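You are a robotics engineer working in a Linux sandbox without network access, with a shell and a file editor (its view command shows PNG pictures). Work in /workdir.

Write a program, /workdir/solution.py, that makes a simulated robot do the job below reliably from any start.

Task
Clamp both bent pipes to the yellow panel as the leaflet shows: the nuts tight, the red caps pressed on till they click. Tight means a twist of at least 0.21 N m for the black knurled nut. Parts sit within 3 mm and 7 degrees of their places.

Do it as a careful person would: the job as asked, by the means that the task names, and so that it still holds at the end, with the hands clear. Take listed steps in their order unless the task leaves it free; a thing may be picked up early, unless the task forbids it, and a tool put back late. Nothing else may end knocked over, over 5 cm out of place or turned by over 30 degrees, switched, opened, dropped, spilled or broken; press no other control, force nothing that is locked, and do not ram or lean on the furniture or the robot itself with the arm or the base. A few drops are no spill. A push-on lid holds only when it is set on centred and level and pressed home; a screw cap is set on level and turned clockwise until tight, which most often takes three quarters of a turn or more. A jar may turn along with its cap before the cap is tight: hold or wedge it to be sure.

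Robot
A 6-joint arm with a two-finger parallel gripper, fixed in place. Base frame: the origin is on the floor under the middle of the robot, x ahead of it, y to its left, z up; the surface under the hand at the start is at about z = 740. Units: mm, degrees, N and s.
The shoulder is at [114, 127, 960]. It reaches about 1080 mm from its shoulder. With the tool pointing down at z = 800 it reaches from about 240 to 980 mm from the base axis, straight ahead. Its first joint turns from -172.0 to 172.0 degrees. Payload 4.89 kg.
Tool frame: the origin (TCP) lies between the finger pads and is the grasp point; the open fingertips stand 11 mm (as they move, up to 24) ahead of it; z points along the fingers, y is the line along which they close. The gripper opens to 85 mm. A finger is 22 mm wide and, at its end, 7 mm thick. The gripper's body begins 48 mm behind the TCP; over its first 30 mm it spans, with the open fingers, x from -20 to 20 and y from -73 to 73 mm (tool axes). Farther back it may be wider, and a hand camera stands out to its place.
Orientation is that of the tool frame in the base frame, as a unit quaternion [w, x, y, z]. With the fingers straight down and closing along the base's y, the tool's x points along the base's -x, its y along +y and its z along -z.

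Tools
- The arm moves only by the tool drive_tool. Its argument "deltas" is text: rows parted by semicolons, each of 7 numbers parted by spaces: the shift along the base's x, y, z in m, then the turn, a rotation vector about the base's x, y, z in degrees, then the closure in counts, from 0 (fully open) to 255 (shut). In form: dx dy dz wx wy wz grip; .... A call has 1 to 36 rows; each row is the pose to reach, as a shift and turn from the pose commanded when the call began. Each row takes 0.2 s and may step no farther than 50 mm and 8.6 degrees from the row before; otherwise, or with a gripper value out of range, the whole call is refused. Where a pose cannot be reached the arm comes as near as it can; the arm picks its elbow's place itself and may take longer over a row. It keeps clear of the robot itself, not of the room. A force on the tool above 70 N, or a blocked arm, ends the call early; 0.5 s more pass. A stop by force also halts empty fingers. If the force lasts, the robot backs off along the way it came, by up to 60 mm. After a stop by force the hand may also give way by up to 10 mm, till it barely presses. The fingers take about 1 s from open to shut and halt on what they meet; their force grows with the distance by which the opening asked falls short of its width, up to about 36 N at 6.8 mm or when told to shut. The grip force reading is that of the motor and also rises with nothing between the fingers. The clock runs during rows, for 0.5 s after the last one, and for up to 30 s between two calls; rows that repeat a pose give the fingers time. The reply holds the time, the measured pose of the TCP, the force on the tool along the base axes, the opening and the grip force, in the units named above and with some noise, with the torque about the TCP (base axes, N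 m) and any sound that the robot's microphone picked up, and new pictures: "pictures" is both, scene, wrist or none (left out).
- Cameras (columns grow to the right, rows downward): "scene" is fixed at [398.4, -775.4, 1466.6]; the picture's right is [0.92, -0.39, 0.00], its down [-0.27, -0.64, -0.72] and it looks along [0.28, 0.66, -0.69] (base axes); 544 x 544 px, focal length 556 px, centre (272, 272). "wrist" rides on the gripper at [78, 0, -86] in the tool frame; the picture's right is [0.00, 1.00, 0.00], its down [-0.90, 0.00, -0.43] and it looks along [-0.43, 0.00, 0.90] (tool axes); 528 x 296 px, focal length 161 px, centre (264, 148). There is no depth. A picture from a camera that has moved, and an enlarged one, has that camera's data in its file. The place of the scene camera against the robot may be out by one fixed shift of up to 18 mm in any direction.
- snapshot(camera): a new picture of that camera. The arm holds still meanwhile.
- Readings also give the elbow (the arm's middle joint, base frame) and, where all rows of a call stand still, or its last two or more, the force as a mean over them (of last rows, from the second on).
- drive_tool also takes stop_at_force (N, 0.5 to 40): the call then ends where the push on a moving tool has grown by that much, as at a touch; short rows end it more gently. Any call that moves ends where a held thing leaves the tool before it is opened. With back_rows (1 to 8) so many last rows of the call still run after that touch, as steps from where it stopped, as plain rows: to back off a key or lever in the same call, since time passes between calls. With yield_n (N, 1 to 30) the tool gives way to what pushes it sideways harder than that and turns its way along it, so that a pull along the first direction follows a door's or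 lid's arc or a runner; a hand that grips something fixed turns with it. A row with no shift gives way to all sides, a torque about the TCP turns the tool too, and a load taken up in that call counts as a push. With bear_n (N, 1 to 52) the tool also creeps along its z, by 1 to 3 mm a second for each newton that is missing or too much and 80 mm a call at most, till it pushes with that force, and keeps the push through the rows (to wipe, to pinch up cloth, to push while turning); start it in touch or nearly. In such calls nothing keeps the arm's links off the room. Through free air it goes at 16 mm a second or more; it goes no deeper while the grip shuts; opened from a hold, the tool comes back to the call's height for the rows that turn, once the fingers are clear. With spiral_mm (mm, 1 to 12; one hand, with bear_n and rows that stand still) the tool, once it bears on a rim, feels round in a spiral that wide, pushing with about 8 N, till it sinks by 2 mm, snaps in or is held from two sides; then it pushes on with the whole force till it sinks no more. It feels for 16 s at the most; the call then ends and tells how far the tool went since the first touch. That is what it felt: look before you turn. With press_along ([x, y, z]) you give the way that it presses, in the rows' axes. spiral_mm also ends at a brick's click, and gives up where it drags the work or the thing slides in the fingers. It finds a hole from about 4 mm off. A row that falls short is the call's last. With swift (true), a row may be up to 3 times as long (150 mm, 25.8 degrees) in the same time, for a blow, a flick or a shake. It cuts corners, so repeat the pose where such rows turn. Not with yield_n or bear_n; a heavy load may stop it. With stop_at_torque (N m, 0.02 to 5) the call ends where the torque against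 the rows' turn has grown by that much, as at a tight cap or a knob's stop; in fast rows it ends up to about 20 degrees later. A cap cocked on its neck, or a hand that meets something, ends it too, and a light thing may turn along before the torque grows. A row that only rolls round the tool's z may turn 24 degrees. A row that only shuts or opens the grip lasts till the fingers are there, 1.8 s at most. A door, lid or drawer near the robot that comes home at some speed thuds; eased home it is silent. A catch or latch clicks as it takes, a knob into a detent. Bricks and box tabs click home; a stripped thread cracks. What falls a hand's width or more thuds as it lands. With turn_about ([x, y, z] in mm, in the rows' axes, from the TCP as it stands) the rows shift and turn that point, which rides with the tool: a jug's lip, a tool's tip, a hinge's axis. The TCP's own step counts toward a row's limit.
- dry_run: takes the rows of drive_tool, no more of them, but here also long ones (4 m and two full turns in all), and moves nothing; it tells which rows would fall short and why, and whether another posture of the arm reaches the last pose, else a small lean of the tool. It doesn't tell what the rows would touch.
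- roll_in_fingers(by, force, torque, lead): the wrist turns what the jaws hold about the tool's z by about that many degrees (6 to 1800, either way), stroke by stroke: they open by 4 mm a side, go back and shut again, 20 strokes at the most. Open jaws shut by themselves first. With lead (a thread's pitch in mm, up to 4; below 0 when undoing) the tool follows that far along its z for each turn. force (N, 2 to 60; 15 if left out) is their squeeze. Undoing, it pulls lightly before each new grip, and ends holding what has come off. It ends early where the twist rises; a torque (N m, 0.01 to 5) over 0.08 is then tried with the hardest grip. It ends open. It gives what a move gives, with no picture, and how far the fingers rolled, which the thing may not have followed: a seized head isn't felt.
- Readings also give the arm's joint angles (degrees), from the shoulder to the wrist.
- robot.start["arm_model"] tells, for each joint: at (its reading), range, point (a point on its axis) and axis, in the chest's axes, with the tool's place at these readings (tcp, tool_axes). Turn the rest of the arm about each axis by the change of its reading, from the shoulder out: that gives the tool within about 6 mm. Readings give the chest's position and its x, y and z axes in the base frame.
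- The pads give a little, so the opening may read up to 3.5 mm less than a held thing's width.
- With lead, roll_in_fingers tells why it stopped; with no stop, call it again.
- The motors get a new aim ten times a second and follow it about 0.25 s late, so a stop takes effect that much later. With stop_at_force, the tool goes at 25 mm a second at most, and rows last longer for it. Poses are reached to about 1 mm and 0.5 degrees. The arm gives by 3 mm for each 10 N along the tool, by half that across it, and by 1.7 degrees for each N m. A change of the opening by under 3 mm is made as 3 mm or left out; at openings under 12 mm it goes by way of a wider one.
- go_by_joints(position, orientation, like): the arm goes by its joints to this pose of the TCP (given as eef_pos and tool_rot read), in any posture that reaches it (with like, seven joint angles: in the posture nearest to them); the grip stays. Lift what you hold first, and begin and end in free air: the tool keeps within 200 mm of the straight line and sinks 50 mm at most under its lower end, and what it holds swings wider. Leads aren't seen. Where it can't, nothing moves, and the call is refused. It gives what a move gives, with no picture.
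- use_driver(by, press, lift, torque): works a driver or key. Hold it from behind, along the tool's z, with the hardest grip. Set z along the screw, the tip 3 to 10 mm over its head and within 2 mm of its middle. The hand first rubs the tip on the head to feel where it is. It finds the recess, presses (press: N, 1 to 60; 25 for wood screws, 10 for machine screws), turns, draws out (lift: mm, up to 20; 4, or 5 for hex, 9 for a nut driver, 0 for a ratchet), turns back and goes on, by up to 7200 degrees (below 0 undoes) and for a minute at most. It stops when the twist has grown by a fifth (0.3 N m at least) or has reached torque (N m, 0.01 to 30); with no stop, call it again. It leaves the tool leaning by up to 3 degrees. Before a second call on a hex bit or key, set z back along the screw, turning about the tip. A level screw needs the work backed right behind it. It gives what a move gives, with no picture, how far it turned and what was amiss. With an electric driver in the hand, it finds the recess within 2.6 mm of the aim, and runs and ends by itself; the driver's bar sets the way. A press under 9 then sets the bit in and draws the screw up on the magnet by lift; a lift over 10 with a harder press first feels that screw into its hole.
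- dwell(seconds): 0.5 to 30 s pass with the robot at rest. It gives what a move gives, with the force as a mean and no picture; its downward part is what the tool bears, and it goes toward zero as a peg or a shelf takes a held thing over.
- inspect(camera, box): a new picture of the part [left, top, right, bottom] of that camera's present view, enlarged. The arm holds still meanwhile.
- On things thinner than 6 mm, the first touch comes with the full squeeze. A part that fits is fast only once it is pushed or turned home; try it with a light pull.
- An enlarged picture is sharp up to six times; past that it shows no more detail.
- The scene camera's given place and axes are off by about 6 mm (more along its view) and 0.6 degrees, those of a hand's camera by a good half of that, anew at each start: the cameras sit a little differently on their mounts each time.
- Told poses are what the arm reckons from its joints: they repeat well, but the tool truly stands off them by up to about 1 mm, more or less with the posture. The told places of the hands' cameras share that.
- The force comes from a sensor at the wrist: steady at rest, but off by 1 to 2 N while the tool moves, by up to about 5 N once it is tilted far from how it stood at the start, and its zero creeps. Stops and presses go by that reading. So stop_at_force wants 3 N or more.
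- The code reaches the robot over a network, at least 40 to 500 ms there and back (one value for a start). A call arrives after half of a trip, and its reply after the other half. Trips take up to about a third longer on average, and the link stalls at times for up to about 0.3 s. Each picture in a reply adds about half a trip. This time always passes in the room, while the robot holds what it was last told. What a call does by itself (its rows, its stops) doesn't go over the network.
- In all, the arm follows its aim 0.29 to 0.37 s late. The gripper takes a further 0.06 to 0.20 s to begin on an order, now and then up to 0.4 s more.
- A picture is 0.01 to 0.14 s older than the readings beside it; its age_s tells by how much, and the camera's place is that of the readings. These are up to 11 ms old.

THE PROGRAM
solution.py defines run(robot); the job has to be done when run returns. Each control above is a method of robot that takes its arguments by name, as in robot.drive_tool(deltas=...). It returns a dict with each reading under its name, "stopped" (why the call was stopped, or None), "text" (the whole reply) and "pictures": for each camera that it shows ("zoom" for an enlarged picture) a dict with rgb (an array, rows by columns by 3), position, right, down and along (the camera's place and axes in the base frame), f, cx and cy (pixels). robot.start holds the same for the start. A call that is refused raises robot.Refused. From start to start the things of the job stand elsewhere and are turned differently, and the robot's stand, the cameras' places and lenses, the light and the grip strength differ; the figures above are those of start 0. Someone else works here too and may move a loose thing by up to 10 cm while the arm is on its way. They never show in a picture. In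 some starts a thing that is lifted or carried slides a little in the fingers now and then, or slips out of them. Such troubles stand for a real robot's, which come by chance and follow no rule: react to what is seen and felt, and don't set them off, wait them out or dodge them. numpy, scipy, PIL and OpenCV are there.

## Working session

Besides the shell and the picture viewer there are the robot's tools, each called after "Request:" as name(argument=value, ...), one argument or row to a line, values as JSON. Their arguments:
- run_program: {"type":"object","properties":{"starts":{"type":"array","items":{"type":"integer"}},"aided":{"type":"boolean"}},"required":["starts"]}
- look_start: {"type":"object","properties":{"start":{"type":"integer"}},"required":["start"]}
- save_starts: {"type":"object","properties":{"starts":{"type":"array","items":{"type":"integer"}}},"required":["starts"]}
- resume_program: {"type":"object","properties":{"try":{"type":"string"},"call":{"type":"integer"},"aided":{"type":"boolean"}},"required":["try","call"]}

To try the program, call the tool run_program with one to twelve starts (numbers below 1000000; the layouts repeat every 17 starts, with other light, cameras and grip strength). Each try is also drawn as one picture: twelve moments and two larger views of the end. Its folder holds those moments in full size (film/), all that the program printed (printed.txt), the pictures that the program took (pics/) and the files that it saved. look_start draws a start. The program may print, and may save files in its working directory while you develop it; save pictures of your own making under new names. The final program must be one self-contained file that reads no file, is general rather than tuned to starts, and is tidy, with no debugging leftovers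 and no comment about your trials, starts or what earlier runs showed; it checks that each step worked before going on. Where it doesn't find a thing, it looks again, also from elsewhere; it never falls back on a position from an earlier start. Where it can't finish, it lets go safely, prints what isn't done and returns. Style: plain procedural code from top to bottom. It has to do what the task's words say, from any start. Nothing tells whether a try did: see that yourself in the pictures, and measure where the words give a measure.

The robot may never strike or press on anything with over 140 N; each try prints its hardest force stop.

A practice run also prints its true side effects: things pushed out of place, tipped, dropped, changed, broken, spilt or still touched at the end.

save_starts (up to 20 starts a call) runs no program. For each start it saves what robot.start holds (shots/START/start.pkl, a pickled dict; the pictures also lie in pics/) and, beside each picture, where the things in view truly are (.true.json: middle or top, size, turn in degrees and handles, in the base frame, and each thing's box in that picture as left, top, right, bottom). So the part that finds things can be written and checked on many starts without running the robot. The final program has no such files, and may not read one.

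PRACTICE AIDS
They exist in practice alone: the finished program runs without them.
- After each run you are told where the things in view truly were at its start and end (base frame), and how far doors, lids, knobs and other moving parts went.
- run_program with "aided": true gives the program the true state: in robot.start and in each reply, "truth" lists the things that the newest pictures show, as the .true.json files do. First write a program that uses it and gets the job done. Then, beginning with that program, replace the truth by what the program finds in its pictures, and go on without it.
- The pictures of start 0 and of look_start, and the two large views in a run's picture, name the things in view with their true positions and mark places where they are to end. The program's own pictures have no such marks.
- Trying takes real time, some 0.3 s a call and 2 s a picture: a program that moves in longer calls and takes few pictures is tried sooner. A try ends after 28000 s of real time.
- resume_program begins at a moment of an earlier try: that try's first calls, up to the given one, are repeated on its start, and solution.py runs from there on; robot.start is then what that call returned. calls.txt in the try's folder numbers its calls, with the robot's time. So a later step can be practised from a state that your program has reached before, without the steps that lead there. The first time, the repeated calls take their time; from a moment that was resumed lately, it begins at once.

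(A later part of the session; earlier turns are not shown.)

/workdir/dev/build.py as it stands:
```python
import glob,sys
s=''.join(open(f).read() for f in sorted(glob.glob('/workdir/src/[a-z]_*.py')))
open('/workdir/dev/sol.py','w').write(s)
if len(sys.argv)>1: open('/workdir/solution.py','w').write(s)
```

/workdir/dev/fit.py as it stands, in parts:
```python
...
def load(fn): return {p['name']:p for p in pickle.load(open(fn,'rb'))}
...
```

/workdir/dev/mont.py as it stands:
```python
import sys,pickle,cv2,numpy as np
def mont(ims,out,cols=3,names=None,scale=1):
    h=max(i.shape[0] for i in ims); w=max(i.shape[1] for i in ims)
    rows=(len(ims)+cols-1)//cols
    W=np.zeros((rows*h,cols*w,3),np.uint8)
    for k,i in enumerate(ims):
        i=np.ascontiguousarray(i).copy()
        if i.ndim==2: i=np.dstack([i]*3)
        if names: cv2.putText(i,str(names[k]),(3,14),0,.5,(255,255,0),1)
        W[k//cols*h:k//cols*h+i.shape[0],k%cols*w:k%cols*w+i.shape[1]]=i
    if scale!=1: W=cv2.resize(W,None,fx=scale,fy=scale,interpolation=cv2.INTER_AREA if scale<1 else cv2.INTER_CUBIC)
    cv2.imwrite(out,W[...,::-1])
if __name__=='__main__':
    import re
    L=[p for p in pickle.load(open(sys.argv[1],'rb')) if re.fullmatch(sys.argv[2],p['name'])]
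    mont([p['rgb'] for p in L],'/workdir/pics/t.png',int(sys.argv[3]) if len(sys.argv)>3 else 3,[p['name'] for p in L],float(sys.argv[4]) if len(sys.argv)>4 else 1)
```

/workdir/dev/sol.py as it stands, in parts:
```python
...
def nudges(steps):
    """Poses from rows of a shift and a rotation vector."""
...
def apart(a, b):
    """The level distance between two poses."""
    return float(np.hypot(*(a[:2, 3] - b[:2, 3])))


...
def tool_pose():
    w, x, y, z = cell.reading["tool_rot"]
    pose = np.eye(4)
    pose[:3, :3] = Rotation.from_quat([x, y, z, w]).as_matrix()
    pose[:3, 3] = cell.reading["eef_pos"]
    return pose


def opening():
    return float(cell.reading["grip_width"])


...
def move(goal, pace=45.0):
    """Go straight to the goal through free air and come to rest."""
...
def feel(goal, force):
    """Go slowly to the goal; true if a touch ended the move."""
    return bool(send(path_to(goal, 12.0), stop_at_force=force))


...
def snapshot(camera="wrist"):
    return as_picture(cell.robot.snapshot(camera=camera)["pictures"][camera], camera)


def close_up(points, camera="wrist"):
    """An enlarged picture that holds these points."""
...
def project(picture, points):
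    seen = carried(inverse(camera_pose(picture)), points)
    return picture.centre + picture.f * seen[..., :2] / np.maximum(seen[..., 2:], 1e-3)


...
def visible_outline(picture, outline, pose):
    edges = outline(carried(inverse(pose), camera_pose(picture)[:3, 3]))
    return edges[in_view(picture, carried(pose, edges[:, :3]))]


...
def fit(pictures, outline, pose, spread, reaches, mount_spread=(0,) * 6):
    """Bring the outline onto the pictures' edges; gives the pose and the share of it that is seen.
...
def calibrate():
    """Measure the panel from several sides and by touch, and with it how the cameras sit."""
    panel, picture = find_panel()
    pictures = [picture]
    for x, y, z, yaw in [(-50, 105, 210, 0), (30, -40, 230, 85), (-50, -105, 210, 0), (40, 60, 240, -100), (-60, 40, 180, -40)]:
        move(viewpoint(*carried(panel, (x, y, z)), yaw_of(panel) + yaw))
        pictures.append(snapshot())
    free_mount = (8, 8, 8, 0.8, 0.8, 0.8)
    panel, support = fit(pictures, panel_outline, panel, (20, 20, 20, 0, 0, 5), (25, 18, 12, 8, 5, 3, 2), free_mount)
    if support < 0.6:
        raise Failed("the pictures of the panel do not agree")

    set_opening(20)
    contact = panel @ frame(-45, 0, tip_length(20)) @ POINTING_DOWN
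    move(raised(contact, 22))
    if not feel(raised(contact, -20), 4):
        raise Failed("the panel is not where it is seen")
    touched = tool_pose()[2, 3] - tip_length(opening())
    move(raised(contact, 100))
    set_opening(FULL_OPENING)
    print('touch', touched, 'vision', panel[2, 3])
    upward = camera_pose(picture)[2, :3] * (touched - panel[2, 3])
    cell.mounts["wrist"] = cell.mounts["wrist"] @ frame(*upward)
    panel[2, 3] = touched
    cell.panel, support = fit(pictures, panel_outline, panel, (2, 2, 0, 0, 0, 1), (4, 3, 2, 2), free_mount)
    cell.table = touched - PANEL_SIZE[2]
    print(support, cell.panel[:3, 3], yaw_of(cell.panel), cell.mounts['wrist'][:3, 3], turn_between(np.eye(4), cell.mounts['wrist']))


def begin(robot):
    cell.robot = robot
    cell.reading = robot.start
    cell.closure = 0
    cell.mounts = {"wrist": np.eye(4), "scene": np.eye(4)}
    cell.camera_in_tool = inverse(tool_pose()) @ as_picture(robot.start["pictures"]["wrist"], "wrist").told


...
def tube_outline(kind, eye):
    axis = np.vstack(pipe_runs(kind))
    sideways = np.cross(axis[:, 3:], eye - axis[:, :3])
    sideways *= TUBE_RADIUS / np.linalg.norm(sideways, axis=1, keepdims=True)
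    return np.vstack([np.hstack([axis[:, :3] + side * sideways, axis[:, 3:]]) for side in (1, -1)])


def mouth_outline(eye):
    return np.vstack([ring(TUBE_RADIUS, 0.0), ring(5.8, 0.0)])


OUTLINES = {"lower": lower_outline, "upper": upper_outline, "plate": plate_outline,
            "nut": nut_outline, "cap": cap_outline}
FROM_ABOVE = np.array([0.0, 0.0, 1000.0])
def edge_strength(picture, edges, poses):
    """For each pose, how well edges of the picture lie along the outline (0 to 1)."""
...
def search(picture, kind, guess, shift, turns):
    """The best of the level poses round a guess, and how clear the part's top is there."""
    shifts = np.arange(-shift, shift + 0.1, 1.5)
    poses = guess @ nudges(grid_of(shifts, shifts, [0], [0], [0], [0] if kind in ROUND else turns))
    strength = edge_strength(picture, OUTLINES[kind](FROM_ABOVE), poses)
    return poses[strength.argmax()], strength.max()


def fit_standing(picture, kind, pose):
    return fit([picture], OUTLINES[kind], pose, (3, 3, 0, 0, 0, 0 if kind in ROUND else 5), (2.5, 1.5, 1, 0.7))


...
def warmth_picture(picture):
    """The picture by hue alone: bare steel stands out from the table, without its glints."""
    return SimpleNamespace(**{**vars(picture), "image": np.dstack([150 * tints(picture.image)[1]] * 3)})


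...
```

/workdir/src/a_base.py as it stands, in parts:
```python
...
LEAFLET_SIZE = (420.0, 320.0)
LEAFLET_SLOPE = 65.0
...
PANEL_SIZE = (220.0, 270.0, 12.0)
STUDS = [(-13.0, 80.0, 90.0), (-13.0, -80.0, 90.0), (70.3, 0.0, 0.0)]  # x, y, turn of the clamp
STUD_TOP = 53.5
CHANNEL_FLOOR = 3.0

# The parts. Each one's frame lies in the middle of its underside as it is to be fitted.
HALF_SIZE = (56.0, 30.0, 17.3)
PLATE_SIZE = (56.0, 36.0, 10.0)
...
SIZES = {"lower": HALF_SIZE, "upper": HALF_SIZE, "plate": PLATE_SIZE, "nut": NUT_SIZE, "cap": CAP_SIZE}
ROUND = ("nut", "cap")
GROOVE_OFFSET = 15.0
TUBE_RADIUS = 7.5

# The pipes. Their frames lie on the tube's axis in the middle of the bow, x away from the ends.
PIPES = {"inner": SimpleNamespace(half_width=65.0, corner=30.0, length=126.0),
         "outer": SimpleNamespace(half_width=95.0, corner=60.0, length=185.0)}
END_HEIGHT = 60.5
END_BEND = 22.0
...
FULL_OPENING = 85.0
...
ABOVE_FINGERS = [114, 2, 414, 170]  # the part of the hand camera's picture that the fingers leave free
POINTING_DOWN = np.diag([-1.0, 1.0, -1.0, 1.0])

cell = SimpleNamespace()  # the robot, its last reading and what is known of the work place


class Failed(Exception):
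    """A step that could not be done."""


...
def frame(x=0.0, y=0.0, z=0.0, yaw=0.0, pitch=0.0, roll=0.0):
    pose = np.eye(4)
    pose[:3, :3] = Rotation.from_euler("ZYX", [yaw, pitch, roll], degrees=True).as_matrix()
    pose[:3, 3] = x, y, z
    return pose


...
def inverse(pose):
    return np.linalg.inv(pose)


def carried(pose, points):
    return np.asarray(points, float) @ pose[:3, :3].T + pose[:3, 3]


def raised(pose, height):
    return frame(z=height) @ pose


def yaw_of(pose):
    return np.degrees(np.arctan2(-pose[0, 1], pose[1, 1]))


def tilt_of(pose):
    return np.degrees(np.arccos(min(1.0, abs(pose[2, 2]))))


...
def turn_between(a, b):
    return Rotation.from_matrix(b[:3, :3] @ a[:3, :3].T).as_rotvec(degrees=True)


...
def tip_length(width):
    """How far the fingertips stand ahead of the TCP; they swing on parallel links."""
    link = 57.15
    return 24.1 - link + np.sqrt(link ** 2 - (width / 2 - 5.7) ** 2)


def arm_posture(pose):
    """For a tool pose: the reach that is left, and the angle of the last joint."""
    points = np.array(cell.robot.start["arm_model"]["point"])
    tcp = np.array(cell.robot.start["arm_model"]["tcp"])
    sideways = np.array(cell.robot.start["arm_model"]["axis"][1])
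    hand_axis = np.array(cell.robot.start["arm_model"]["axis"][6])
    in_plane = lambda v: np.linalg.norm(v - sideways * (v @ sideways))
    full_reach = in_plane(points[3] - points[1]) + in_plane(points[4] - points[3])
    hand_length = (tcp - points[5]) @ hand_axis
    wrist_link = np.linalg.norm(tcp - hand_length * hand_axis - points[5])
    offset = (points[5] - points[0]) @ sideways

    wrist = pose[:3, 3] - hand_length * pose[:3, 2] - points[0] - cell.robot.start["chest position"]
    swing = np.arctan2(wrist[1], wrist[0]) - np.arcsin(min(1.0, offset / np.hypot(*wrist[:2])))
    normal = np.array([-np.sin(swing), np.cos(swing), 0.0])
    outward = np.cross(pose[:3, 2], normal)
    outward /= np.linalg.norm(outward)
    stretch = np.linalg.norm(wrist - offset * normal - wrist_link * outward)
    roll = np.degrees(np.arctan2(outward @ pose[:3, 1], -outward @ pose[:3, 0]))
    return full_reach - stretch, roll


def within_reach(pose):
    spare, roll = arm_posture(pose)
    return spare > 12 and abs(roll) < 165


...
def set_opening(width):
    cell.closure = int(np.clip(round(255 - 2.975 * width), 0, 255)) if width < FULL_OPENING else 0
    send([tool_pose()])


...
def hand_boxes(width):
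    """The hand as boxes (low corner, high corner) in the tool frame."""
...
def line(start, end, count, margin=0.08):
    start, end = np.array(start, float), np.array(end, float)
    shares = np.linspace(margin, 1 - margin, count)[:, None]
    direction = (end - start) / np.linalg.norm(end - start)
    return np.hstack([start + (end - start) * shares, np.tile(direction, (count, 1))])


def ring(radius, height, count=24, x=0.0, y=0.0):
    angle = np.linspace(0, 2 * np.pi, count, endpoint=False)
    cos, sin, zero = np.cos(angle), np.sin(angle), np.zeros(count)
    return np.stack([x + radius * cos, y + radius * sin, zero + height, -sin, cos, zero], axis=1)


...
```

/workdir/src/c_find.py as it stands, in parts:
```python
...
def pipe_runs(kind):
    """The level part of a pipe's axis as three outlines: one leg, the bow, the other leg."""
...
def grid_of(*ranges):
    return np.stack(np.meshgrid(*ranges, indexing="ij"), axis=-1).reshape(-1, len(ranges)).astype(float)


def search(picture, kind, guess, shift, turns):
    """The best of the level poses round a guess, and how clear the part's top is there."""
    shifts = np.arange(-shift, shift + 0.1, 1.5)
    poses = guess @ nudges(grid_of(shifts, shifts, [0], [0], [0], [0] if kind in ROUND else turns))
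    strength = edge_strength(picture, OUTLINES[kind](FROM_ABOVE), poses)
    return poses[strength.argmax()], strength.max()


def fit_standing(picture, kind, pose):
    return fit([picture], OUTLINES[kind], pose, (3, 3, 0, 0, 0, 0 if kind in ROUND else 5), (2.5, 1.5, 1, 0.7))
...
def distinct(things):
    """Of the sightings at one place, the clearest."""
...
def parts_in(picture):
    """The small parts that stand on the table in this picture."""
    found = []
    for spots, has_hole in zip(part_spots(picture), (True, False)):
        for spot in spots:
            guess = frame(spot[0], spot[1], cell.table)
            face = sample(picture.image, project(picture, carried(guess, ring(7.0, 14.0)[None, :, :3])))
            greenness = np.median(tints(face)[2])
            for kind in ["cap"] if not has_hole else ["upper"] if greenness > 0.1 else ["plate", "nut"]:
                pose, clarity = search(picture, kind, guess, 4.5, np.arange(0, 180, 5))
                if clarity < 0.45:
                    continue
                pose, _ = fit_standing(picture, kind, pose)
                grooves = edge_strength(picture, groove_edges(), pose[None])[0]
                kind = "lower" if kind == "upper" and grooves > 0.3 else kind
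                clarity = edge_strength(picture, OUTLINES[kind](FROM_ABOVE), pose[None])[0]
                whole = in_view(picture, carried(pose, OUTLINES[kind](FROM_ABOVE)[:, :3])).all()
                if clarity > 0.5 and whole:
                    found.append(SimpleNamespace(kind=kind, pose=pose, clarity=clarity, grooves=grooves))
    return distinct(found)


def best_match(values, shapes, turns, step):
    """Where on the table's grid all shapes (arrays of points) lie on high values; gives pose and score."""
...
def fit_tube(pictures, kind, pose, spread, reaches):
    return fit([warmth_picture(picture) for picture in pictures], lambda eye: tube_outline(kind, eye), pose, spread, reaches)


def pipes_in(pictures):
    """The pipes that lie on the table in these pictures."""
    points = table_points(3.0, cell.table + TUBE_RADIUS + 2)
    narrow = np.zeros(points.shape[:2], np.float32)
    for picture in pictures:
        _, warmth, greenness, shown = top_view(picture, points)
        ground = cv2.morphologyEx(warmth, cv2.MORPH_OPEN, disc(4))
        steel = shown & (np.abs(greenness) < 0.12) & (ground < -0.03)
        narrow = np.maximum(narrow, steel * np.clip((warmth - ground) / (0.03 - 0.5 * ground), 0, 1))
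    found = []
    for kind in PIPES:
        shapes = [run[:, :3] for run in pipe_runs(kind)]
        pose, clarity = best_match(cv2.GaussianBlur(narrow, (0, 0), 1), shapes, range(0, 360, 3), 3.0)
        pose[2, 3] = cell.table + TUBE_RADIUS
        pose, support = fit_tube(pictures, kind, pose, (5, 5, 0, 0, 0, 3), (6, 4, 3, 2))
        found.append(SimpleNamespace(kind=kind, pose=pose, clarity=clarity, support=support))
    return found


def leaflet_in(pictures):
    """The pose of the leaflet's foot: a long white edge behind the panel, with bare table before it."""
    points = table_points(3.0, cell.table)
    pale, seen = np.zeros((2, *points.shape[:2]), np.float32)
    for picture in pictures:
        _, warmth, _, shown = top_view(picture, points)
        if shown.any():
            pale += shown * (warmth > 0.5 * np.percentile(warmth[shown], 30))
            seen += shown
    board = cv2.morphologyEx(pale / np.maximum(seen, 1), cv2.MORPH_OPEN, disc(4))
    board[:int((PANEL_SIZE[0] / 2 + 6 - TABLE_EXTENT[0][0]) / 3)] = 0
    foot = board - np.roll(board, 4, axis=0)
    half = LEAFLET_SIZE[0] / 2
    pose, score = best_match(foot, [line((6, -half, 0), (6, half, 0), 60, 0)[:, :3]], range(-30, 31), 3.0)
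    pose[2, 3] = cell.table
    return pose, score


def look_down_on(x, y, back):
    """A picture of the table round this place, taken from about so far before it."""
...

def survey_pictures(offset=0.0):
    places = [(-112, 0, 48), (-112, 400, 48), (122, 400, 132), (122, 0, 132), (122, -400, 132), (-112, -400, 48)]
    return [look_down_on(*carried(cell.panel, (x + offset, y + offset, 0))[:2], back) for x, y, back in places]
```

```bash
cd /workdir && python3 - <<'E'
s=open('/workdir/src/c_find.py').read()
s=s.replace('''def pipes_in(pictures):
    """The pipes that lie on the table in these pictures."""''','''def pipes_in(pictures, kinds):
    """The pipes of these kinds that lie on the table in the pictures."""''')
s=s.replace("    for kind in PIPES:\n        shapes","    for kind in kinds:\n        shapes")
s=s.replace('''        pose[2, 3] = cell.table + TUBE_RADIUS
        pose, support = fit_tube(pictures, kind, pose, (5, 5, 0, 0, 0, 3), (6, 4, 3, 2))
        found.append(SimpleNamespace(kind=kind, pose=pose, clarity=clarity, support=support))
''','''        if clarity > 0.7:
            pose[2, 3] = cell.table + TUBE_RADIUS
            pose, _ = fit_tube(pictures, kind, pose, (5, 5, 0, 0, 0, 3), (6, 4, 3, 2))
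            found.append(SimpleNamespace(kind=kind, pose=pose, clarity=clarity))
''')
s=s.replace("    return pose, score\n\n\ndef look_down","    return pose\n\n\ndef look_down").replace("pose, score = best_match(foot","pose, _ = best_match(foot")
s=s.replace("clarity=clarity, grooves=grooves))","clarity=clarity))")
a=s.index("def survey_pictures")
s=s[:a]+'''def survey(offset=0.0):
    """Look the whole table over and note where the loose things lie."""
    set_opening(FULL_OPENING)
    places = [(-112, 0, 48), (-112, 400, 48), (122, 400, 132), (122, 0, 132), (122, -400, 132), (-112, -400, 48)]
    pictures = [look_down_on(*carried(cell.panel, (x + offset, y + offset, 0))[:2], back) for x, y, back in places]
    cell.leaflet = leaflet_in(pictures)
    pipes = [kind for kind in PIPES if all(thing.kind != kind for thing in cell.fitted)]
    cell.loose = distinct([part for picture in pictures for part in parts_in(picture)]) + pipes_in(pictures, pipes)
'''
open('/workdir/src/c_find.py','w').write(s)
for f in ('a_base','b_panel'):
    s=open(f'/workdir/src/{f}.py').read()
    s=s.replace("cell.robot.start","cell.start")
    s=s.replace("    cell.reading = robot.start\n","    cell.start = cell.reading = robot.start\n    cell.fitted = []\n")
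    s=s.replace("    print('touch', touched, 'vision', panel[2, 3])\n","")
    s=s.replace("    print(support, cell.panel[:3, 3], yaw_of(cell.panel), cell.mounts['wrist'][:3, 3], turn_between(np.eye(4), cell.mounts['wrist']))\n","")
    s=s.replace('''    points = np.array(cell.start["arm_model"]["point"])
    tcp = np.array(cell.start["arm_model"]["tcp"])
    sideways = np.array(cell.start["arm_model"]["axis"][1])
    hand_axis = np.array(cell.start["arm_model"]["axis"][6])
''','''    points, axes, tcp = (np.array(cell.start["arm_model"][key]) for key in ("point", "axis", "tcp"))
    sideways, hand_axis = axes[1], axes[6]
''')
    open(f'/workdir/src/{f}.py','w').write(s)
E
cat > src/d_plan.py <<'E'


# ---------------------------------------------------------------- room for the hand

def balls(points, radius):
    return np.c_[points, np.full(len(points), radius)]


def top_grid(length, width, height, step=6.0):
    spread = lambda size: np.linspace(-size / 2, size / 2, int(size / step) + 2)
    return grid_of(spread(length), spread(width), [height])


def solid(kind):
    """Balls (x, y, z, radius) that cover a thing from above, in its own frame."""
    if kind in ROUND:
        diameter, _, height = SIZES[kind]
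        return balls(np.vstack([ring(diameter / 2, height), ring(diameter / 4, height, 8)])[:, :3], 0.0)
    if kind in SIZES:
        return balls(top_grid(*SIZES[kind]), 0.0)
    axis = pipe_runs(kind)
    for x, y, top in pipe_ends(kind):
        axis += [line((x + END_BEND, y, 0), (x, y, END_BEND), 5, 0), line((x, y, 12), (x, y, top - 4), 8, 0)]
    return balls(np.vstack(axis)[:, :3], TUBE_RADIUS)


def placed(pose, shape):
    return np.c_[carried(pose, shape[:, :3]), shape[:, 3]]


def obstacles(without=None):
    """Everything that stands on the table, as balls in the base frame."""
    board = cell.leaflet @ frame(pitch=-LEAFLET_SLOPE) @ frame(LEAFLET_SIZE[1] / 2)
    shapes = [placed(board, balls(top_grid(*LEAFLET_SIZE[::-1], 0.0, 10.0), 6.0)),
              placed(cell.panel, balls(top_grid(*PANEL_SIZE[:2], 0.0), 0.0))]
    for x, y, turn in STUDS:
        fixed = np.vstack([balls(top_grid(*CHANNEL_SIZE), 0.0), balls(grid_of([0], [0], np.arange(STUD_TOP - 4, 0, -6)), 4.0)])
        shapes.append(placed(cell.panel @ frame(x, y, 0, turn), fixed))
    shapes += [placed(thing.pose, solid(thing.kind)) for thing in cell.loose + cell.fitted if thing is not without]
    return np.vstack(shapes)


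def clearance(tool, width, around):
    """The least gap between the hand and these balls."""
    near = around[np.linalg.norm(around[:, :3] - tool[:3, 3], axis=1) < 260]
    points = carried(inverse(tool), near[:, :3])[:, None]
    boxes = hand_boxes(width)
    outside = np.maximum(boxes[:, 0] - points, points - boxes[:, 1])
    gaps = np.linalg.norm(np.maximum(outside, 0), axis=2) + np.minimum(outside.max(2), 0)
    return float(np.min(gaps - near[:, 3:], initial=100.0))


# ---------------------------------------------------------------- choosing a grip

def pinches(kind):
    """Where the fingers may take a thing: x, y, the height of the pads' middle and of the tips,
    the turn of the hand, the width held, and a cost."""
    if kind in PIPES:
        return [(x, y, 45.0, PIPE_TIPS[kind], np.sign(y) * (45 + skew) + flip, 2 * TUBE_RADIUS, abs(skew) / 3 + flip_cost)
                for x, y, _ in pipe_ends(kind) for skew in (0, -12, 12) for flip, flip_cost in ((180, 0), (0, 3))]
    length, width, height = SIZES[kind]
    across, along = TIP_HEIGHTS[kind]
    if kind in ROUND:
        return [(0, 0, 0.6 * height, across, turn, width, 0) for turn in range(0, 360, 15)]
    return [(0, 0, 0.7 * height, tips, turn + flip, span, cost) for flip in (0, 180)
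            for tips, turn, span, cost in ((across, 0, width, 0), (along, 90, length, 1))]


def grips(kind, lean):
    """The grips with the hand leaning this much about the line along which it closes."""
    found = []
    for x, y, middle, tips, turn, width, cost in pinches(kind):
        depth = (middle - tips - 11 * abs(np.sin(np.radians(lean)))) / np.cos(np.radians(lean))
        pose = frame(x, y, middle, turn, lean) @ frame(z=tip_length(width) - depth) @ POINTING_DOWN
        found.append(SimpleNamespace(pose=pose, width=width, cost=cost))
    return found


def tool_cost(tool, width, around):
    """How awkward the hand stands at this pose; infinite where it cannot stand or rise from there."""
    if not (within_reach(tool) and within_reach(hovering(tool))):
        return np.inf
    gap = clearance(tool, width, around)
    return np.inf if gap < 0.5 else 40 / gap + abs(arm_posture(tool)[1]) / 45


def hovering(tool, height=HOVER_HEIGHT):
    """This tool pose, at the height at which it passes over everything."""
    return raised(tool, cell.table + height - tool[2, 3])


def alike(kind, pose):
    """The poses in which a thing looks the same."""
    turns = [0] if kind in PIPES else range(0, 360, 15 if kind in ROUND else 180)
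    return [pose @ frame(yaw=turn) for turn in turns]


def choose_grip(thing, target, leans):
    """The handiest grip that serves where the thing lies and where it is to go; gives it and that pose."""
    around = obstacles(without=thing)
    for lean in leans:
        options = []
        for grip in grips(thing.kind, lean) + (grips(thing.kind, -lean) if lean else []):
            options.append((grip.cost + tool_cost(thing.pose @ grip.pose, grip.width + FINGER_PLAY, around), grip))
        choices = []
        for cost, grip in sorted(options, key=lambda option: option[0])[:3 if thing.kind in ROUND else None]:
            if np.isfinite(cost):
                choices += [(cost + tool_cost(goal @ grip.pose, grip.width + RELEASE_PLAY, around), grip, goal)
                            for goal in alike(thing.kind, target)]
        cost, grip, goal = min(choices, key=lambda choice: choice[0], default=(np.inf, None, None))
        if np.isfinite(cost):
            return grip, goal
    return None, None


def seat(kind, index=0):
    """Where a thing belongs on the panel."""
    axis = CHANNEL_FLOOR + HALF_SIZE[2] + HALF_GAP / 2
    if kind in PIPES:
        return cell.panel @ frame(STUDS[2][0] + (GROOVE_OFFSET if kind == "outer" else -GROOVE_OFFSET), 0, axis)
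    if kind == "cap":
        pipe = list(PIPES)[index // 2]
        return seat(pipe) @ frame(*pipe_ends(pipe)[index % 2] - (0, 0, CAP_DEPTH))
    top = axis + HALF_GAP / 2 + HALF_SIZE[2] + PLATE_SHEET
    heights = {"lower": CHANNEL_FLOOR, "upper": axis + HALF_GAP / 2, "plate": top - PLATE_SIZE[2], "nut": top}
    x, y, turn = STUDS[index]
    return cell.panel @ frame(x, y, heights[kind], turn)
E
python3 - <<'E'
s=open('/workdir/src/a_base.py').read()
s=s.replace("CHANNEL_FLOOR = 3.0\n","CHANNEL_SIZE = (58.0, 37.4, 7.5)\nCHANNEL_FLOOR = 3.0\n")
s=s.replace("TUBE_RADIUS = 7.5\n","TUBE_RADIUS = 7.5\nHALF_GAP = 1.0\nPLATE_SHEET = 3.0\nCAP_DEPTH = 14.0\n")
s=s.replace("POINTING_DOWN = np.diag([-1.0, 1.0, -1.0, 1.0])\n","""POINTING_DOWN = np.diag([-1.0, 1.0, -1.0, 1.0])
FINGER_PLAY = 12.0  # how much wider than a thing the fingers come down
RELEASE_PLAY = 8.0
HOVER_HEIGHT = 145.0
# How far the fingertips stay above a part's underside, taken across and along; and above a pipe's axis.
TIP_HEIGHTS = {"lower": (7.0, 5.0), "upper": (9.0, 4.0), "plate": (2.0, 2.0), "nut": (3.0, 3.0), "cap": (5.0, 5.0)}
PIPE_TIPS = {"inner": 30.0, "outer": 26.0}
""")
open('/workdir/src/a_base.py','w').write(s)
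E
cat > dev/t8.py <<'E'
from off import *
import time
for s in map(int,sys.argv[1:]):
    d=pickle.load(open(f'sv/{s}.found','rb')); vars(cell).update(d); cell.fitted=[]
    cell.start=pickle.load(open(f'../shots/{s%17}/start.pkl','rb')); t=time.time(); out=[]
    for kind,n in [('lower',3),('outer',1),('inner',1),('upper',3),('plate',3),('nut',3),('cap',4)]:
        for i in range(n):
            th=[x for x in cell.loose if x.kind==kind][0]
            g,goal=choose_grip(th,seat(kind,i),(0,8,16,24,32))
            if g is None: out.append(f'{kind}:NONE'); goal=seat(kind,i)
            else:
                ar=obstacles(th); c=(clearance(th.pose@g.pose,g.width+FINGER_PLAY,ar),clearance(goal@g.pose,g.width+RELEASE_PLAY,ar)); l=tilt_of(g.pose)
                if l>1 or c[0]<5 or kind in PIPES or s==17: out.append(f'{kind}:w{g.width:.0f} l{l:.0f} c{c[0]:.1f}/{c[1]:.1f} k{g.cost:.0f}')
            cell.loose=[x for x in cell.loose if x is not th]; th.pose=goal; cell.fitted.append(th)
    print(s,'%.1f'%(time.time()-t),' | '.join(out))
E
python3 dev/build.py; cd dev; export OMP_NUM_THREADS=1; python3 t8.py $(seq 17 33)
```

```text
17 2.7 lower:w56 l0 c12.0/3.8 k1 | lower:w56 l0 c15.2/3.8 k1 | lower:w30 l0 c16.2/3.3 k0 | outer:w15 l0 c100.0/47.1 k3 | inner:w15 l0 c52.5/2.5 k3 | upper:w56 l0 c20.6/8.0 k1 | upper:w56 l0 c38.1/8.0 k1 | upper:w30 l0 c24.7/3.6 k0 | plate:w56 l0 c12.7/4.0 k1 | plate:w36 l8 c13.1/2.4 k0 | plate:w36 l0 c11.6/6.9 k0 | nut:w30 l0 c27.4/3.8 k0 | nut:w30 l0 c47.0/3.8 k0 | nut:w30 l0 c74.2/3.9 k0 | cap:w19 l0 c68.7/6.2 k0 | cap:w19 l0 c100.0/6.2 k0 | cap:w19 l0 c25.1/6.2 k0 | cap:w19 l0 c30.0/6.2 k0
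18 2.5 outer:w15 l0 c100.0/46.0 k0 | inner:w15 l0 c68.4/2.5 k3 | upper:w30 l8 c2.9/2.4 k0
19 2.1 lower:w30 l8 c34.1/3.5 k0 | outer:w15 l0 c89.0/47.1 k3 | inner:w15 l0 c25.6/2.5 k0 | cap:w19 l32 c70.6/6.3 k0
20 2.1 outer:w15 l0 c67.3/47.1 k0 | inner:w15 l0 c26.2/2.5 k0
21 2.4 outer:w15 l0 c100.0/45.7 k3 | inner:w15 l0 c36.7/2.5 k3 | upper:w30 l8 c18.8/2.4 k0
22 2.0 outer:w15 l0 c60.2/47.1 k3 | inner:w15 l24 c69.1/6.6 k0 | cap:w19 l8 c19.6/6.2 k0 | cap:w19 l8 c100.0/6.2 k0
23 2.4 outer:w15 l0 c100.0/47.1 k0 | inner:w15 l0 c39.2/2.5 k0 | cap:w19 l16 c100.0/6.2 k0
24 2.2 outer:w15 l0 c26.5/44.4 k0 | inner:w15 l0 c59.0/2.5 k0 | upper:w56 l0 c3.8/8.0 k1 | plate:w36 l8 c10.6/2.4 k0
25 2.6 outer:w15 l16 c63.7/47.1 k4 | inner:w15 l16 c33.4/5.3 k3 | plate:w56 l0 c2.9/4.0 k1 | cap:w19 l24 c100.0/6.2 k0
26 2.3 outer:w15 l0 c85.9/47.1 k0 | inner:w15 l0 c32.9/2.5 k0 | upper:w56 l0 c3.1/8.0 k1
27 2.5 outer:w15 l0 c100.0/47.1 k0 | inner:w15 l0 c46.8/2.5 k3 | plate:w36 l8 c23.4/2.4 k0
28 2.0 outer:w15 l24 c100.0/41.5 k3 | inner:w15 l0 c45.5/2.5 k3 | cap:w19 l24 c19.5/6.2 k0 | cap:w19 l32 c43.5/6.3 k0
29 2.2 outer:w15 l32 c49.8/36.1 k0 | inner:w15 l0 c26.5/2.5 k0 | cap:w19 l8 c100.0/6.2 k0 | cap:w19 l32 c100.0/6.3 k0
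30 2.4 outer:w15 l0 c100.0/45.0 k0 | inner:w15 l24 c71.0/3.0 k4 | upper:w30 l8 c8.4/2.4 k0 | plate:w56 l0 c2.8/4.0 k1
31 3.0 outer:w15 l0 c83.1/45.7 k0 | inner:w15 l8 c98.9/3.9 k0 | upper:w56 l8 c4.1/7.9 k1
32 2.4 outer:w15 l0 c100.0/47.1 k3 | inner:w15 l0 c45.7/2.5 k3 | upper:w30 l8 c19.7/2.4 k0 | plate:w56 l0 c4.9/4.0 k1 | nut:w30 l8 c51.2/4.1 k0 | cap:w19 l16 c69.1/6.2 k0
33 2.7 outer:w15 l0 c100.0/47.1 k0 | inner:w15 l8 c34.0/3.9 k3 | cap:w19 l8 c23.8/6.2 k0
```

```bash
cd /workdir && python3 - <<'E'
s=open('/workdir/src/d_plan.py').read()
s=s.replace('''line((x, y, 12), (x, y, top - 4), 8, 0)]
    return balls(np.vstack(axis)[:, :3], TUBE_RADIUS)
''','''line((x, y, 12), (x, y, top - TUBE_RADIUS), 8, 0)]
    mouths = [ring(TUBE_RADIUS, top, 12, x, y) for x, y, top in pipe_ends(kind)]
    return np.vstack([balls(np.vstack(axis)[:, :3], TUBE_RADIUS), balls(np.vstack(mouths)[:, :3], 0.0)])
''')
a=s.index("def choose_grip"); b=s.index("def seat(")
s=s[:a]+'''def plans_for(thing, target, lean):
    """Ways to take a thing and bring it to the target, each with its cost."""
    around = obstacles(without=thing)
    options = [(grip.cost + tool_cost(thing.pose @ grip.pose, grip.width + FINGER_PLAY, around), grip)
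               for way in {lean, -lean} for grip in grips(thing.kind, way)]
    options = sorted((option for option in options if np.isfinite(option[0])), key=lambda option: option[0])
    return [SimpleNamespace(thing=thing, grip=grip, goal=goal,
                            cost=cost + tool_cost(goal @ grip.pose, grip.width + RELEASE_PLAY, around))
            for cost, grip in options[:3 if thing.kind in ROUND else None] for goal in alike(thing.kind, target)]


def best_plan(things, target, leans):
    """The handiest plan for any of these things, with the least lean; None if there is none."""
    for lean in leans:
        plans = [plan for thing in things for plan in plans_for(thing, target, lean) if np.isfinite(plan.cost)]
        if plans:
            return min(plans, key=lambda plan: plan.cost)
    return None


'''+s[b:]
open('/workdir/src/d_plan.py','w').write(s)
s=open('/workdir/dev/t8.py').read()
s=s.replace('''            th=[x for x in cell.loose if x.kind==kind][0]
            g,goal=choose_grip(th,seat(kind,i),(0,8,16,24,32))
''','''            pl=best_plan([x for x in cell.loose if x.kind==kind],seat(kind,i),(0,8,16,24,32)); th,g,goal=pl.thing,pl.grip,pl.goal
''')
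open('/workdir/dev/t8.py','w').write(s)
E
cat > src/e_hand.py <<'E'


# ---------------------------------------------------------------- taking and setting down

def travel(goal, sweep=0.0):
    """Pass over the things to the goal, keeping the hand and what sweeps round it off the leaflet."""
    limit = cell.panel[0, 3] + PANEL_SIZE[0] / 2 - sweep
    for end in (tool_pose(), goal):
        if end[0, 3] > limit + 5 and (sweep or apart(tool_pose(), goal) > 60):
            move(frame(limit - end[0, 3]) @ end, 35.0)
    move(goal, 35.0)


def rise(height=HOVER_HEIGHT):
    if tool_pose()[2, 3] < cell.table + height - 2:
        move(hovering(tool_pose(), height), 25.0)


def around_it(kind, pose, margin):
    """The corners of a box round a small part."""
    reach = SIZES[kind][0] / 2 + margin
    return pose[:3, 3] + grid_of((-reach, reach), (-reach, reach), (0, SIZES[kind][2]))


def look_closely(thing, grip):
    """Measure a loose thing from above; false if it is no longer there."""
    if thing.kind in PIPES:
        return look_at_pipe(thing, grip)
    picture = close_up(around_it(thing.kind, thing.pose, 10))
    pose, _ = search(picture, thing.kind, thing.pose, 7.5, np.arange(-12, 13, 3))
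    pose, support = fit_standing(picture, thing.kind, pose)
    clarity = edge_strength(picture, visible_outline(picture, OUTLINES[thing.kind], pose), pose[None])[0]
    note("look", thing.kind, clarity, support, (inverse(thing.pose) @ pose)[:2, 3], picture=(picture, OUTLINES[thing.kind], pose))
    thing.pose = pose
    return clarity > 0.45


def look_at_pipe(pipe, grip):
    picture = snapshot()
    pose, support = fit_tube([picture], pipe.kind, pipe.pose, (5, 5, 0, 0, 0, 3), (8, 5, 3, 2))
    end = min(pipe_ends(pipe.kind), key=lambda end: np.linalg.norm(end - grip.pose[:3, 3]))
    mouth = pose @ frame(*end)
    zoom = close_up(mouth[:3, 3] + grid_of((-20, 20), (-20, 20), [0]))
    shifts = np.arange(-6, 6.1, 0.75)
    guesses = mouth @ nudges(grid_of(shifts, shifts, [0], [0], [0], [0]))
    strength = edge_strength(zoom, mouth_outline(FROM_ABOVE), guesses)
    found, _ = fit([zoom], mouth_outline, guesses[strength.argmax()], (2, 2, 0, 0, 0, 0), (1, 0.7))
    note("look", pipe.kind, support, (inverse(pipe.pose) @ pose)[:2, 3], picture=(picture, lambda eye: tube_outline(pipe.kind, eye), pose))
    note("mouth", strength.max(), (inverse(mouth) @ found)[:2, 3], picture=(zoom, mouth_outline, found))
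    pipe.pose = found @ frame(*-end)
    return strength.max() > 0.35 and support > 0.25


def holding(grip):
    return abs(opening() - grip.width) < 3.6


def take(plan):
    """Pick the thing up and lift it; false if that did not work."""
    thing, grip = plan.thing, plan.grip
    set_opening(FULL_OPENING)
    travel(hovering(thing.pose @ grip.pose))
    if not look_closely(thing, grip):
        return False
    set_opening(grip.width + FINGER_PLAY)
    grasp = thing.pose @ grip.pose
    move(raised(grasp, 45), 25.0)
    if feel(grasp, 5):
        note("blocked", tool_pose()[2, 3] - grasp[2, 3])
        rise()
        return False
    set_opening(grip.width - 5 if thing.kind == "cap" else 0)
    note("gripped", opening(), cell.reading["grasp_force"], cell.reading["ft_force"])
    if not holding(grip):
        set_opening(grip.width + FINGER_PLAY)
        rise()
        return False
    cell.loose.remove(thing)
    grip.held = inverse(tool_pose()) @ thing.pose
    rise(carrying_height(thing.kind))
    return holding(grip)


def carrying_height(kind):
    return HOVER_HEIGHT + (45 if kind in PIPES else 0)


def measure_in_hand(kind, grip):
    """See how the thing sits in the fingers now; false if it cannot be made out there."""
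    tool = tool_pose()
    pose = tool @ grip.held
    if kind in PIPES:
        picture = snapshot()
        pivot = inverse(pose) @ tool @ frame(z=5)
        outline = lambda eye: moved_outline(inverse(pivot), tube_outline(kind, carried(pivot, eye)))
        found, support = fit([warmth_picture(picture)], outline, pose @ pivot, (2, 0.5, 2, 3, 3, 3), (14, 10, 7, 5, 3, 2))
    else:
        picture = close_up(around_it(kind, pose, 6))
        pivot = inverse(pose) @ tool @ frame(z=tip_length(grip.width) - 5)
        outline = lambda eye: moved_outline(inverse(pivot), OUTLINES[kind](carried(pivot, eye)))
        found, support = fit([picture], outline, pose @ pivot, (1.5, 0.5, 0.5, 0.2, 1, 0.2), (2, 1.5, 1, 0.6, 0.4))
    change = inverse(pose @ pivot) @ found
    note("in hand", kind, support, change[:3, 3], turn_between(np.eye(4), change), picture=(picture, outline, found))
    grip.held = inverse(tool) @ found @ inverse(pivot)
    return support > 0.25


def moved_outline(pose, edges):
    return np.hstack([carried(pose, edges[:, :3]), edges[:, 3:] @ pose[:3, :3].T])


def bring(plan, gap):
    """Hold the thing this far above its goal, as the hand camera sees it."""
    kind, grip = plan.thing.kind, plan.grip
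    above = raised(plan.goal, gap)
    travel(hovering(above @ inverse(grip.held), carrying_height(kind)), 220.0 if kind in PIPES else 0.0)
    move(above @ inverse(grip.held), 20.0)
    if not (holding(grip) and measure_in_hand(kind, grip)):
        return False
    move(above @ inverse(grip.held))
    return True


def height_above(goal, grip):
    return (tool_pose() @ grip.held)[2, 3] - goal[2, 3]


def let_go(grip):
    set_opening(grip.width + RELEASE_PLAY)
    rise()
E
python3 dev/build.py; cat > dev/dbg.py <<'E'
import sys,time,pickle; sys.path.insert(0,'/workdir/dev')
import numpy as np, cv2
np.set_printoptions(precision=2,suppress=True,linewidth=200)
def install(sol):
    cell=sol.cell; count=[0]
    def fmt(a):
        if isinstance(a,(float,np.floating)): return '%.2f'%a
        return str(a)
    def note(*a,picture=None):
        tag=''
        if picture is not None:
            p,outline,pose=picture; count[0]+=1; tag='[n%03d]'%count[0]
            im=np.clip(p.image,0,255).astype(np.uint8).copy()
            if outline is not None:
                E=sol.visible_outline(p,outline,pose)
                for u,v in sol.project(p,sol.carried(pose,E[:,:3])): cv2.circle(im,(int((u-.5)*16),int((v-.5)*16)),13,(255,0,255),-1,cv2.LINE_AA,4)
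            cv2.imwrite('n%03d_%s.jpg'%(count[0],'_'.join(str(x) for x in a[:2] if isinstance(x,str)).replace(' ','')),im[...,::-1])
            q=sol.SimpleNamespace(**vars(p)); q.image=p.image.astype(np.float16)
            pickle.dump(dict(p=q,pose=pose,mounts=cell.mounts,args=a),open('n%03d.pkl'%count[0],'wb'))
        print('%6.1f'%cell.reading['t'],*[fmt(x) for x in a],tag,flush=True)
    sol.note=note
    return note
def save(sol,name):
    d={k:v for k,v in vars(sol.cell).items() if k not in('robot',)}
    pickle.dump(d,open(name+'.state','wb')); print('STATE',name,'t=%.1f'%sol.cell.reading['t'])
def load(sol,robot,path):
    vars(sol.cell).update(pickle.load(open(path,'rb'))); sol.cell.robot=robot; sol.cell.reading=robot.start
E
cat > solution.py <<'E'
import sys; sys.path.insert(0,'/workdir/dev')
import sol,dbg
from sol import *
note=dbg.install(sol)
def run(robot):
    begin(robot); calibrate(); survey(); dbg.save(sol,'s0')
    for kind,n in [('lower',3),('outer',1),('inner',1),('upper',3),('plate',3)]:
        for i in range(n):
            pl=best_plan([x for x in cell.loose if x.kind==kind],seat(kind,i),(0,8,16,24,32))
            note('PLAN',kind,i,pl.grip.width,tilt_of(pl.grip.pose))
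            if not take(pl): print('take failed'); return
            gap=(22 if kind in PIPES else cell.panel[2,3]+STUD_TOP+6-pl.goal[2,3])
            if not bring(pl,gap): print('bring failed'); return
            hit=feel(raised(pl.goal,-4)@inverse(pl.grip.held),6)
            note('down',hit,height_above(pl.goal,pl.grip),cell.reading['ft_force'],cell.reading['ft_torque'])
            let_go(pl.grip); set_opening(85)
            if kind in PIPES:
                p=snapshot(); pose,sup=fit_tube([p],kind,pl.goal,(3,3,3,2,2,2),(5,3,2)); o=lambda e:tube_outline(kind,e)
            else:
                p=close_up(around_it(kind,pl.goal,10)); o=OUTLINES[kind]; pose,sup=fit([p],o,pl.goal,(2,2,0,0,0,3),(2,1.5,1,.7))
            d=inverse(pl.goal)@pose; note('check',kind,sup,d[:3,3],turn_between(np.eye(4),d),picture=(p,o,pose))
            pl.thing.pose=pl.goal; cell.fitted.append(pl.thing); dbg.save(sol,f'{kind}{i}')
E
```

```text
(no output)
```

Request:
run_program(
  starts=[0],
)

```text
start 0: the program crashed; ended at 63 s after 37 calls; force stops 0; side effects: lset lower0 is still touched; picture: runs/013_start0/film.png
truly, at the start (base frame, mm): 
truly, at the end (base frame, mm): 
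STATE s0 t=43.2
  43.2 PLAN lower 0 56.00 0.00 
  55.4 look lower 0.82 1.00 [ 0.42 -0.13] [n001]
  63.4 gripped 56.00 35.00 [0.5, 0.0, 0.0] 
Traceback (most recent call last):
  File "solution.py", line 11, in run
    if not take(pl): print('take failed'); return
           ~~~~^^^^
  File "/workdir/dev/sol.py", line 967, in take
    cell.loose.remove(thing)
    ~~~~~~~~~~~~~~~~~^^^^^^^
ValueError: The truth value of an array with more than one element is ambiguous. Use a.any() or a.all()
```

```bash
cd /workdir && sed -i 's/    cell.loose.remove(thing)/    cell.loose = [other for other in cell.loose if other is not thing]/' src/e_hand.py && python3 dev/build.py
```

```text
(no output)
```

Request:
run_program(
  starts=[0],
)

```text
start 0: the program ran to its end; ended at 362 s after 224 calls; force stops 0; side effects: none; picture: runs/014_start0/film.png
truly, at the start (base frame, mm): 
truly, at the end (base frame, mm): green clamp shell middle [755.0, 2.0, 763.0], turned -90.0 degrees; green clamp shell middle [755.0, 3.0, 788.0], turned -89.0 degrees; steel cover plate middle [755.0, -157.0, 794.0], turned 90.0 degrees; green clamp shell middle [755.0, -158.0, 763.0], turned -90.0 degrees; green clamp shell middle [755.0, -158.0, 789.0], turned 89.0 degrees; steel cover plate middle [838.0, -78.0, 787.0], turned 0.0 degrees; green clamp shell middle [838.0, -77.0, 763.0], turned -180.0 degrees; green clamp shell middle [838.0, -77.0, 782.0], turned 0.0 degrees; steel cover plate middle [755.0, 3.0, 794.0], turned 91.0 degrees; large bent pipe middle [763.0, -76.0, 801.0], turned -90.0 degrees; small bent pipe middle [762.0, -79.0, 801.0], turned -90.0 degrees; black knurled nut middle [623.0, -380.0, 748.0], turned 17.0 degrees; black knurled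 nut middle [589.0, -477.0, 748.0], turned 161.0 degrees; black knurled nut middle [559.0, -371.0, 748.0], turned 105.0 degrees; red pipe cap middle [606.0, -26.0, 749.0], turned 111.0 degrees; red pipe cap middle [537.0, -136.0, 749.0], turned -56.0 degrees
.15  1.12  0.03] [n013]
STATE outer0 t=168.5
 168.5 PLAN inner 0 15.00 0.00 
 173.2 look inner 0.72 [ 2.2  -0.19] [n014]
 173.2 mouth 0.89 [-1.87 -0.76] [n015]
 180.8 gripped 14.70 34.80 [0.3, 0.4, -0.2] 
 190.9 in hand inner 0.64 [0.95 0.14 1.47] [-0.89  0.63  0.76] [n016]
 194.2 down True 2.55 [0.1, 0.3, -1.0] [-0.08, 0.1, -0.01] 
 198.7 check inner 0.51 [ 1.31 -0.38  1.22] [ 0.39 -1.5  -0.45] [n017]
STATE inner0 t=198.7
 198.7 PLAN upper 0 56.00 0.00 
 204.1 look upper 0.86 1.00 [0.   0.53] [n018]
 211.8 gripped 56.00 35.60 [0.1, 0.2, 0.7] 
 218.8 in hand upper 0.96 [0.43 0.19 0.15] [ 0.05 -0.17 -0.03] [n019]
 222.5 down True 5.75 [1.0, 0.4, 2.2] [-0.1, 0.1, -0.01] 
 227.0 check upper 0.28 [0.72 0.31 0.  ] [ 0.    0.   -0.07] [n020]
STATE upper0 t=227.0
 227.0 PLAN upper 1 56.00 0.00 
 231.4 look upper 0.80 1.00 [0.32 0.15] [n021]
 239.2 gripped 56.00 34.80 [0.3, 0.3, 0.5] 
 246.3 in hand upper 0.92 [-0.13  0.5   0.29] [-0.09  0.09  0.12] [n022]
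 250.0 down True 6.81 [0.3, 1.3, 2.1] [-0.17, 0.02, 0.0] 
 255.0 check upper 0.31 [0.45 0.3  0.  ] [ 0.    0.   -0.06] [n023]
STATE upper1 t=255.0
 255.0 PLAN upper 2 30.00 0.00 
 258.7 look upper 0.81 1.00 [-0.04  0.37] [n024]
 265.8 gripped 30.10 35.60 [0.6, 0.3, 0.5] 
 272.3 in hand upper 1.00 [-0.28  0.71  0.02] [-0.02 -0.58  0.1 ] [n025]
 276.4 down True -0.33 [0.2, 0.6, 2.0] [-0.08, 0.03, 0.01] 
 281.8 check upper 0.71 [-0.48 -0.07  0.  ] [0.   0.   0.47] [n026]
STATE upper2 t=281.8
 281.8 PLAN plate 0 56.00 0.00 
 285.7 look plate 0.91 0.99 [-0.41 -0.04] [n027]
 293.6 gripped 56.00 35.20 [0.2, 0.6, 1.0] 
 300.5 in hand plate 1.00 [-0.32  0.06 -0.17] [ 0.03  0.19 -0.06] [n028]
 303.7 down True 9.87 [0.2, 0.8, -0.5] [-0.14, 0.02, 0.01] 
 307.8 check plate 0.46 [-0.68 -1.44  0.  ] [0.  0.  0.4] [n029]
STATE plate0 t=307.8
 307.8 PLAN plate 1 56.00 0.00 
 312.2 look plate 0.92 1.00 [ 0.69 -0.32] [n030]
 320.0 gripped 56.00 35.50 [-0.3, 1.0, 0.8] 
 327.1 in hand plate 0.73 [-0.64 -0.12 -0.15] [-0.01  0.95  0.02] [n031]
 330.2 down True 8.96 [0.3, -0.5, -0.5] [-0.12, 0.04, 0.01] 
 334.6 check plate 0.49 [-0.61 -1.72  0.  ] [ 0.   0.  -0.1] [n032]
STATE plate1 t=334.6
 334.6 PLAN plate 2 36.00 0.00 
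 337.7 look plate 0.92 1.00 [0.56 0.03] [n033]
 344.9 gripped 36.00 36.20 [-0.2, 0.7, 0.8] 
 351.4 in hand plate 0.85 [-0.69  0.24 -0.24] [ 0.04  0.34 -0.01] [n034]
 354.8 down False -2.06 [-0.5, 0.8, 5.2] [-0.09, 0.07, 0.0] 
 361.6 check plate 0.69 [-0.36 -0.14  0.  ] [ 0.    0.   -0.54] [n035]
STATE plate2 t=361.6
```

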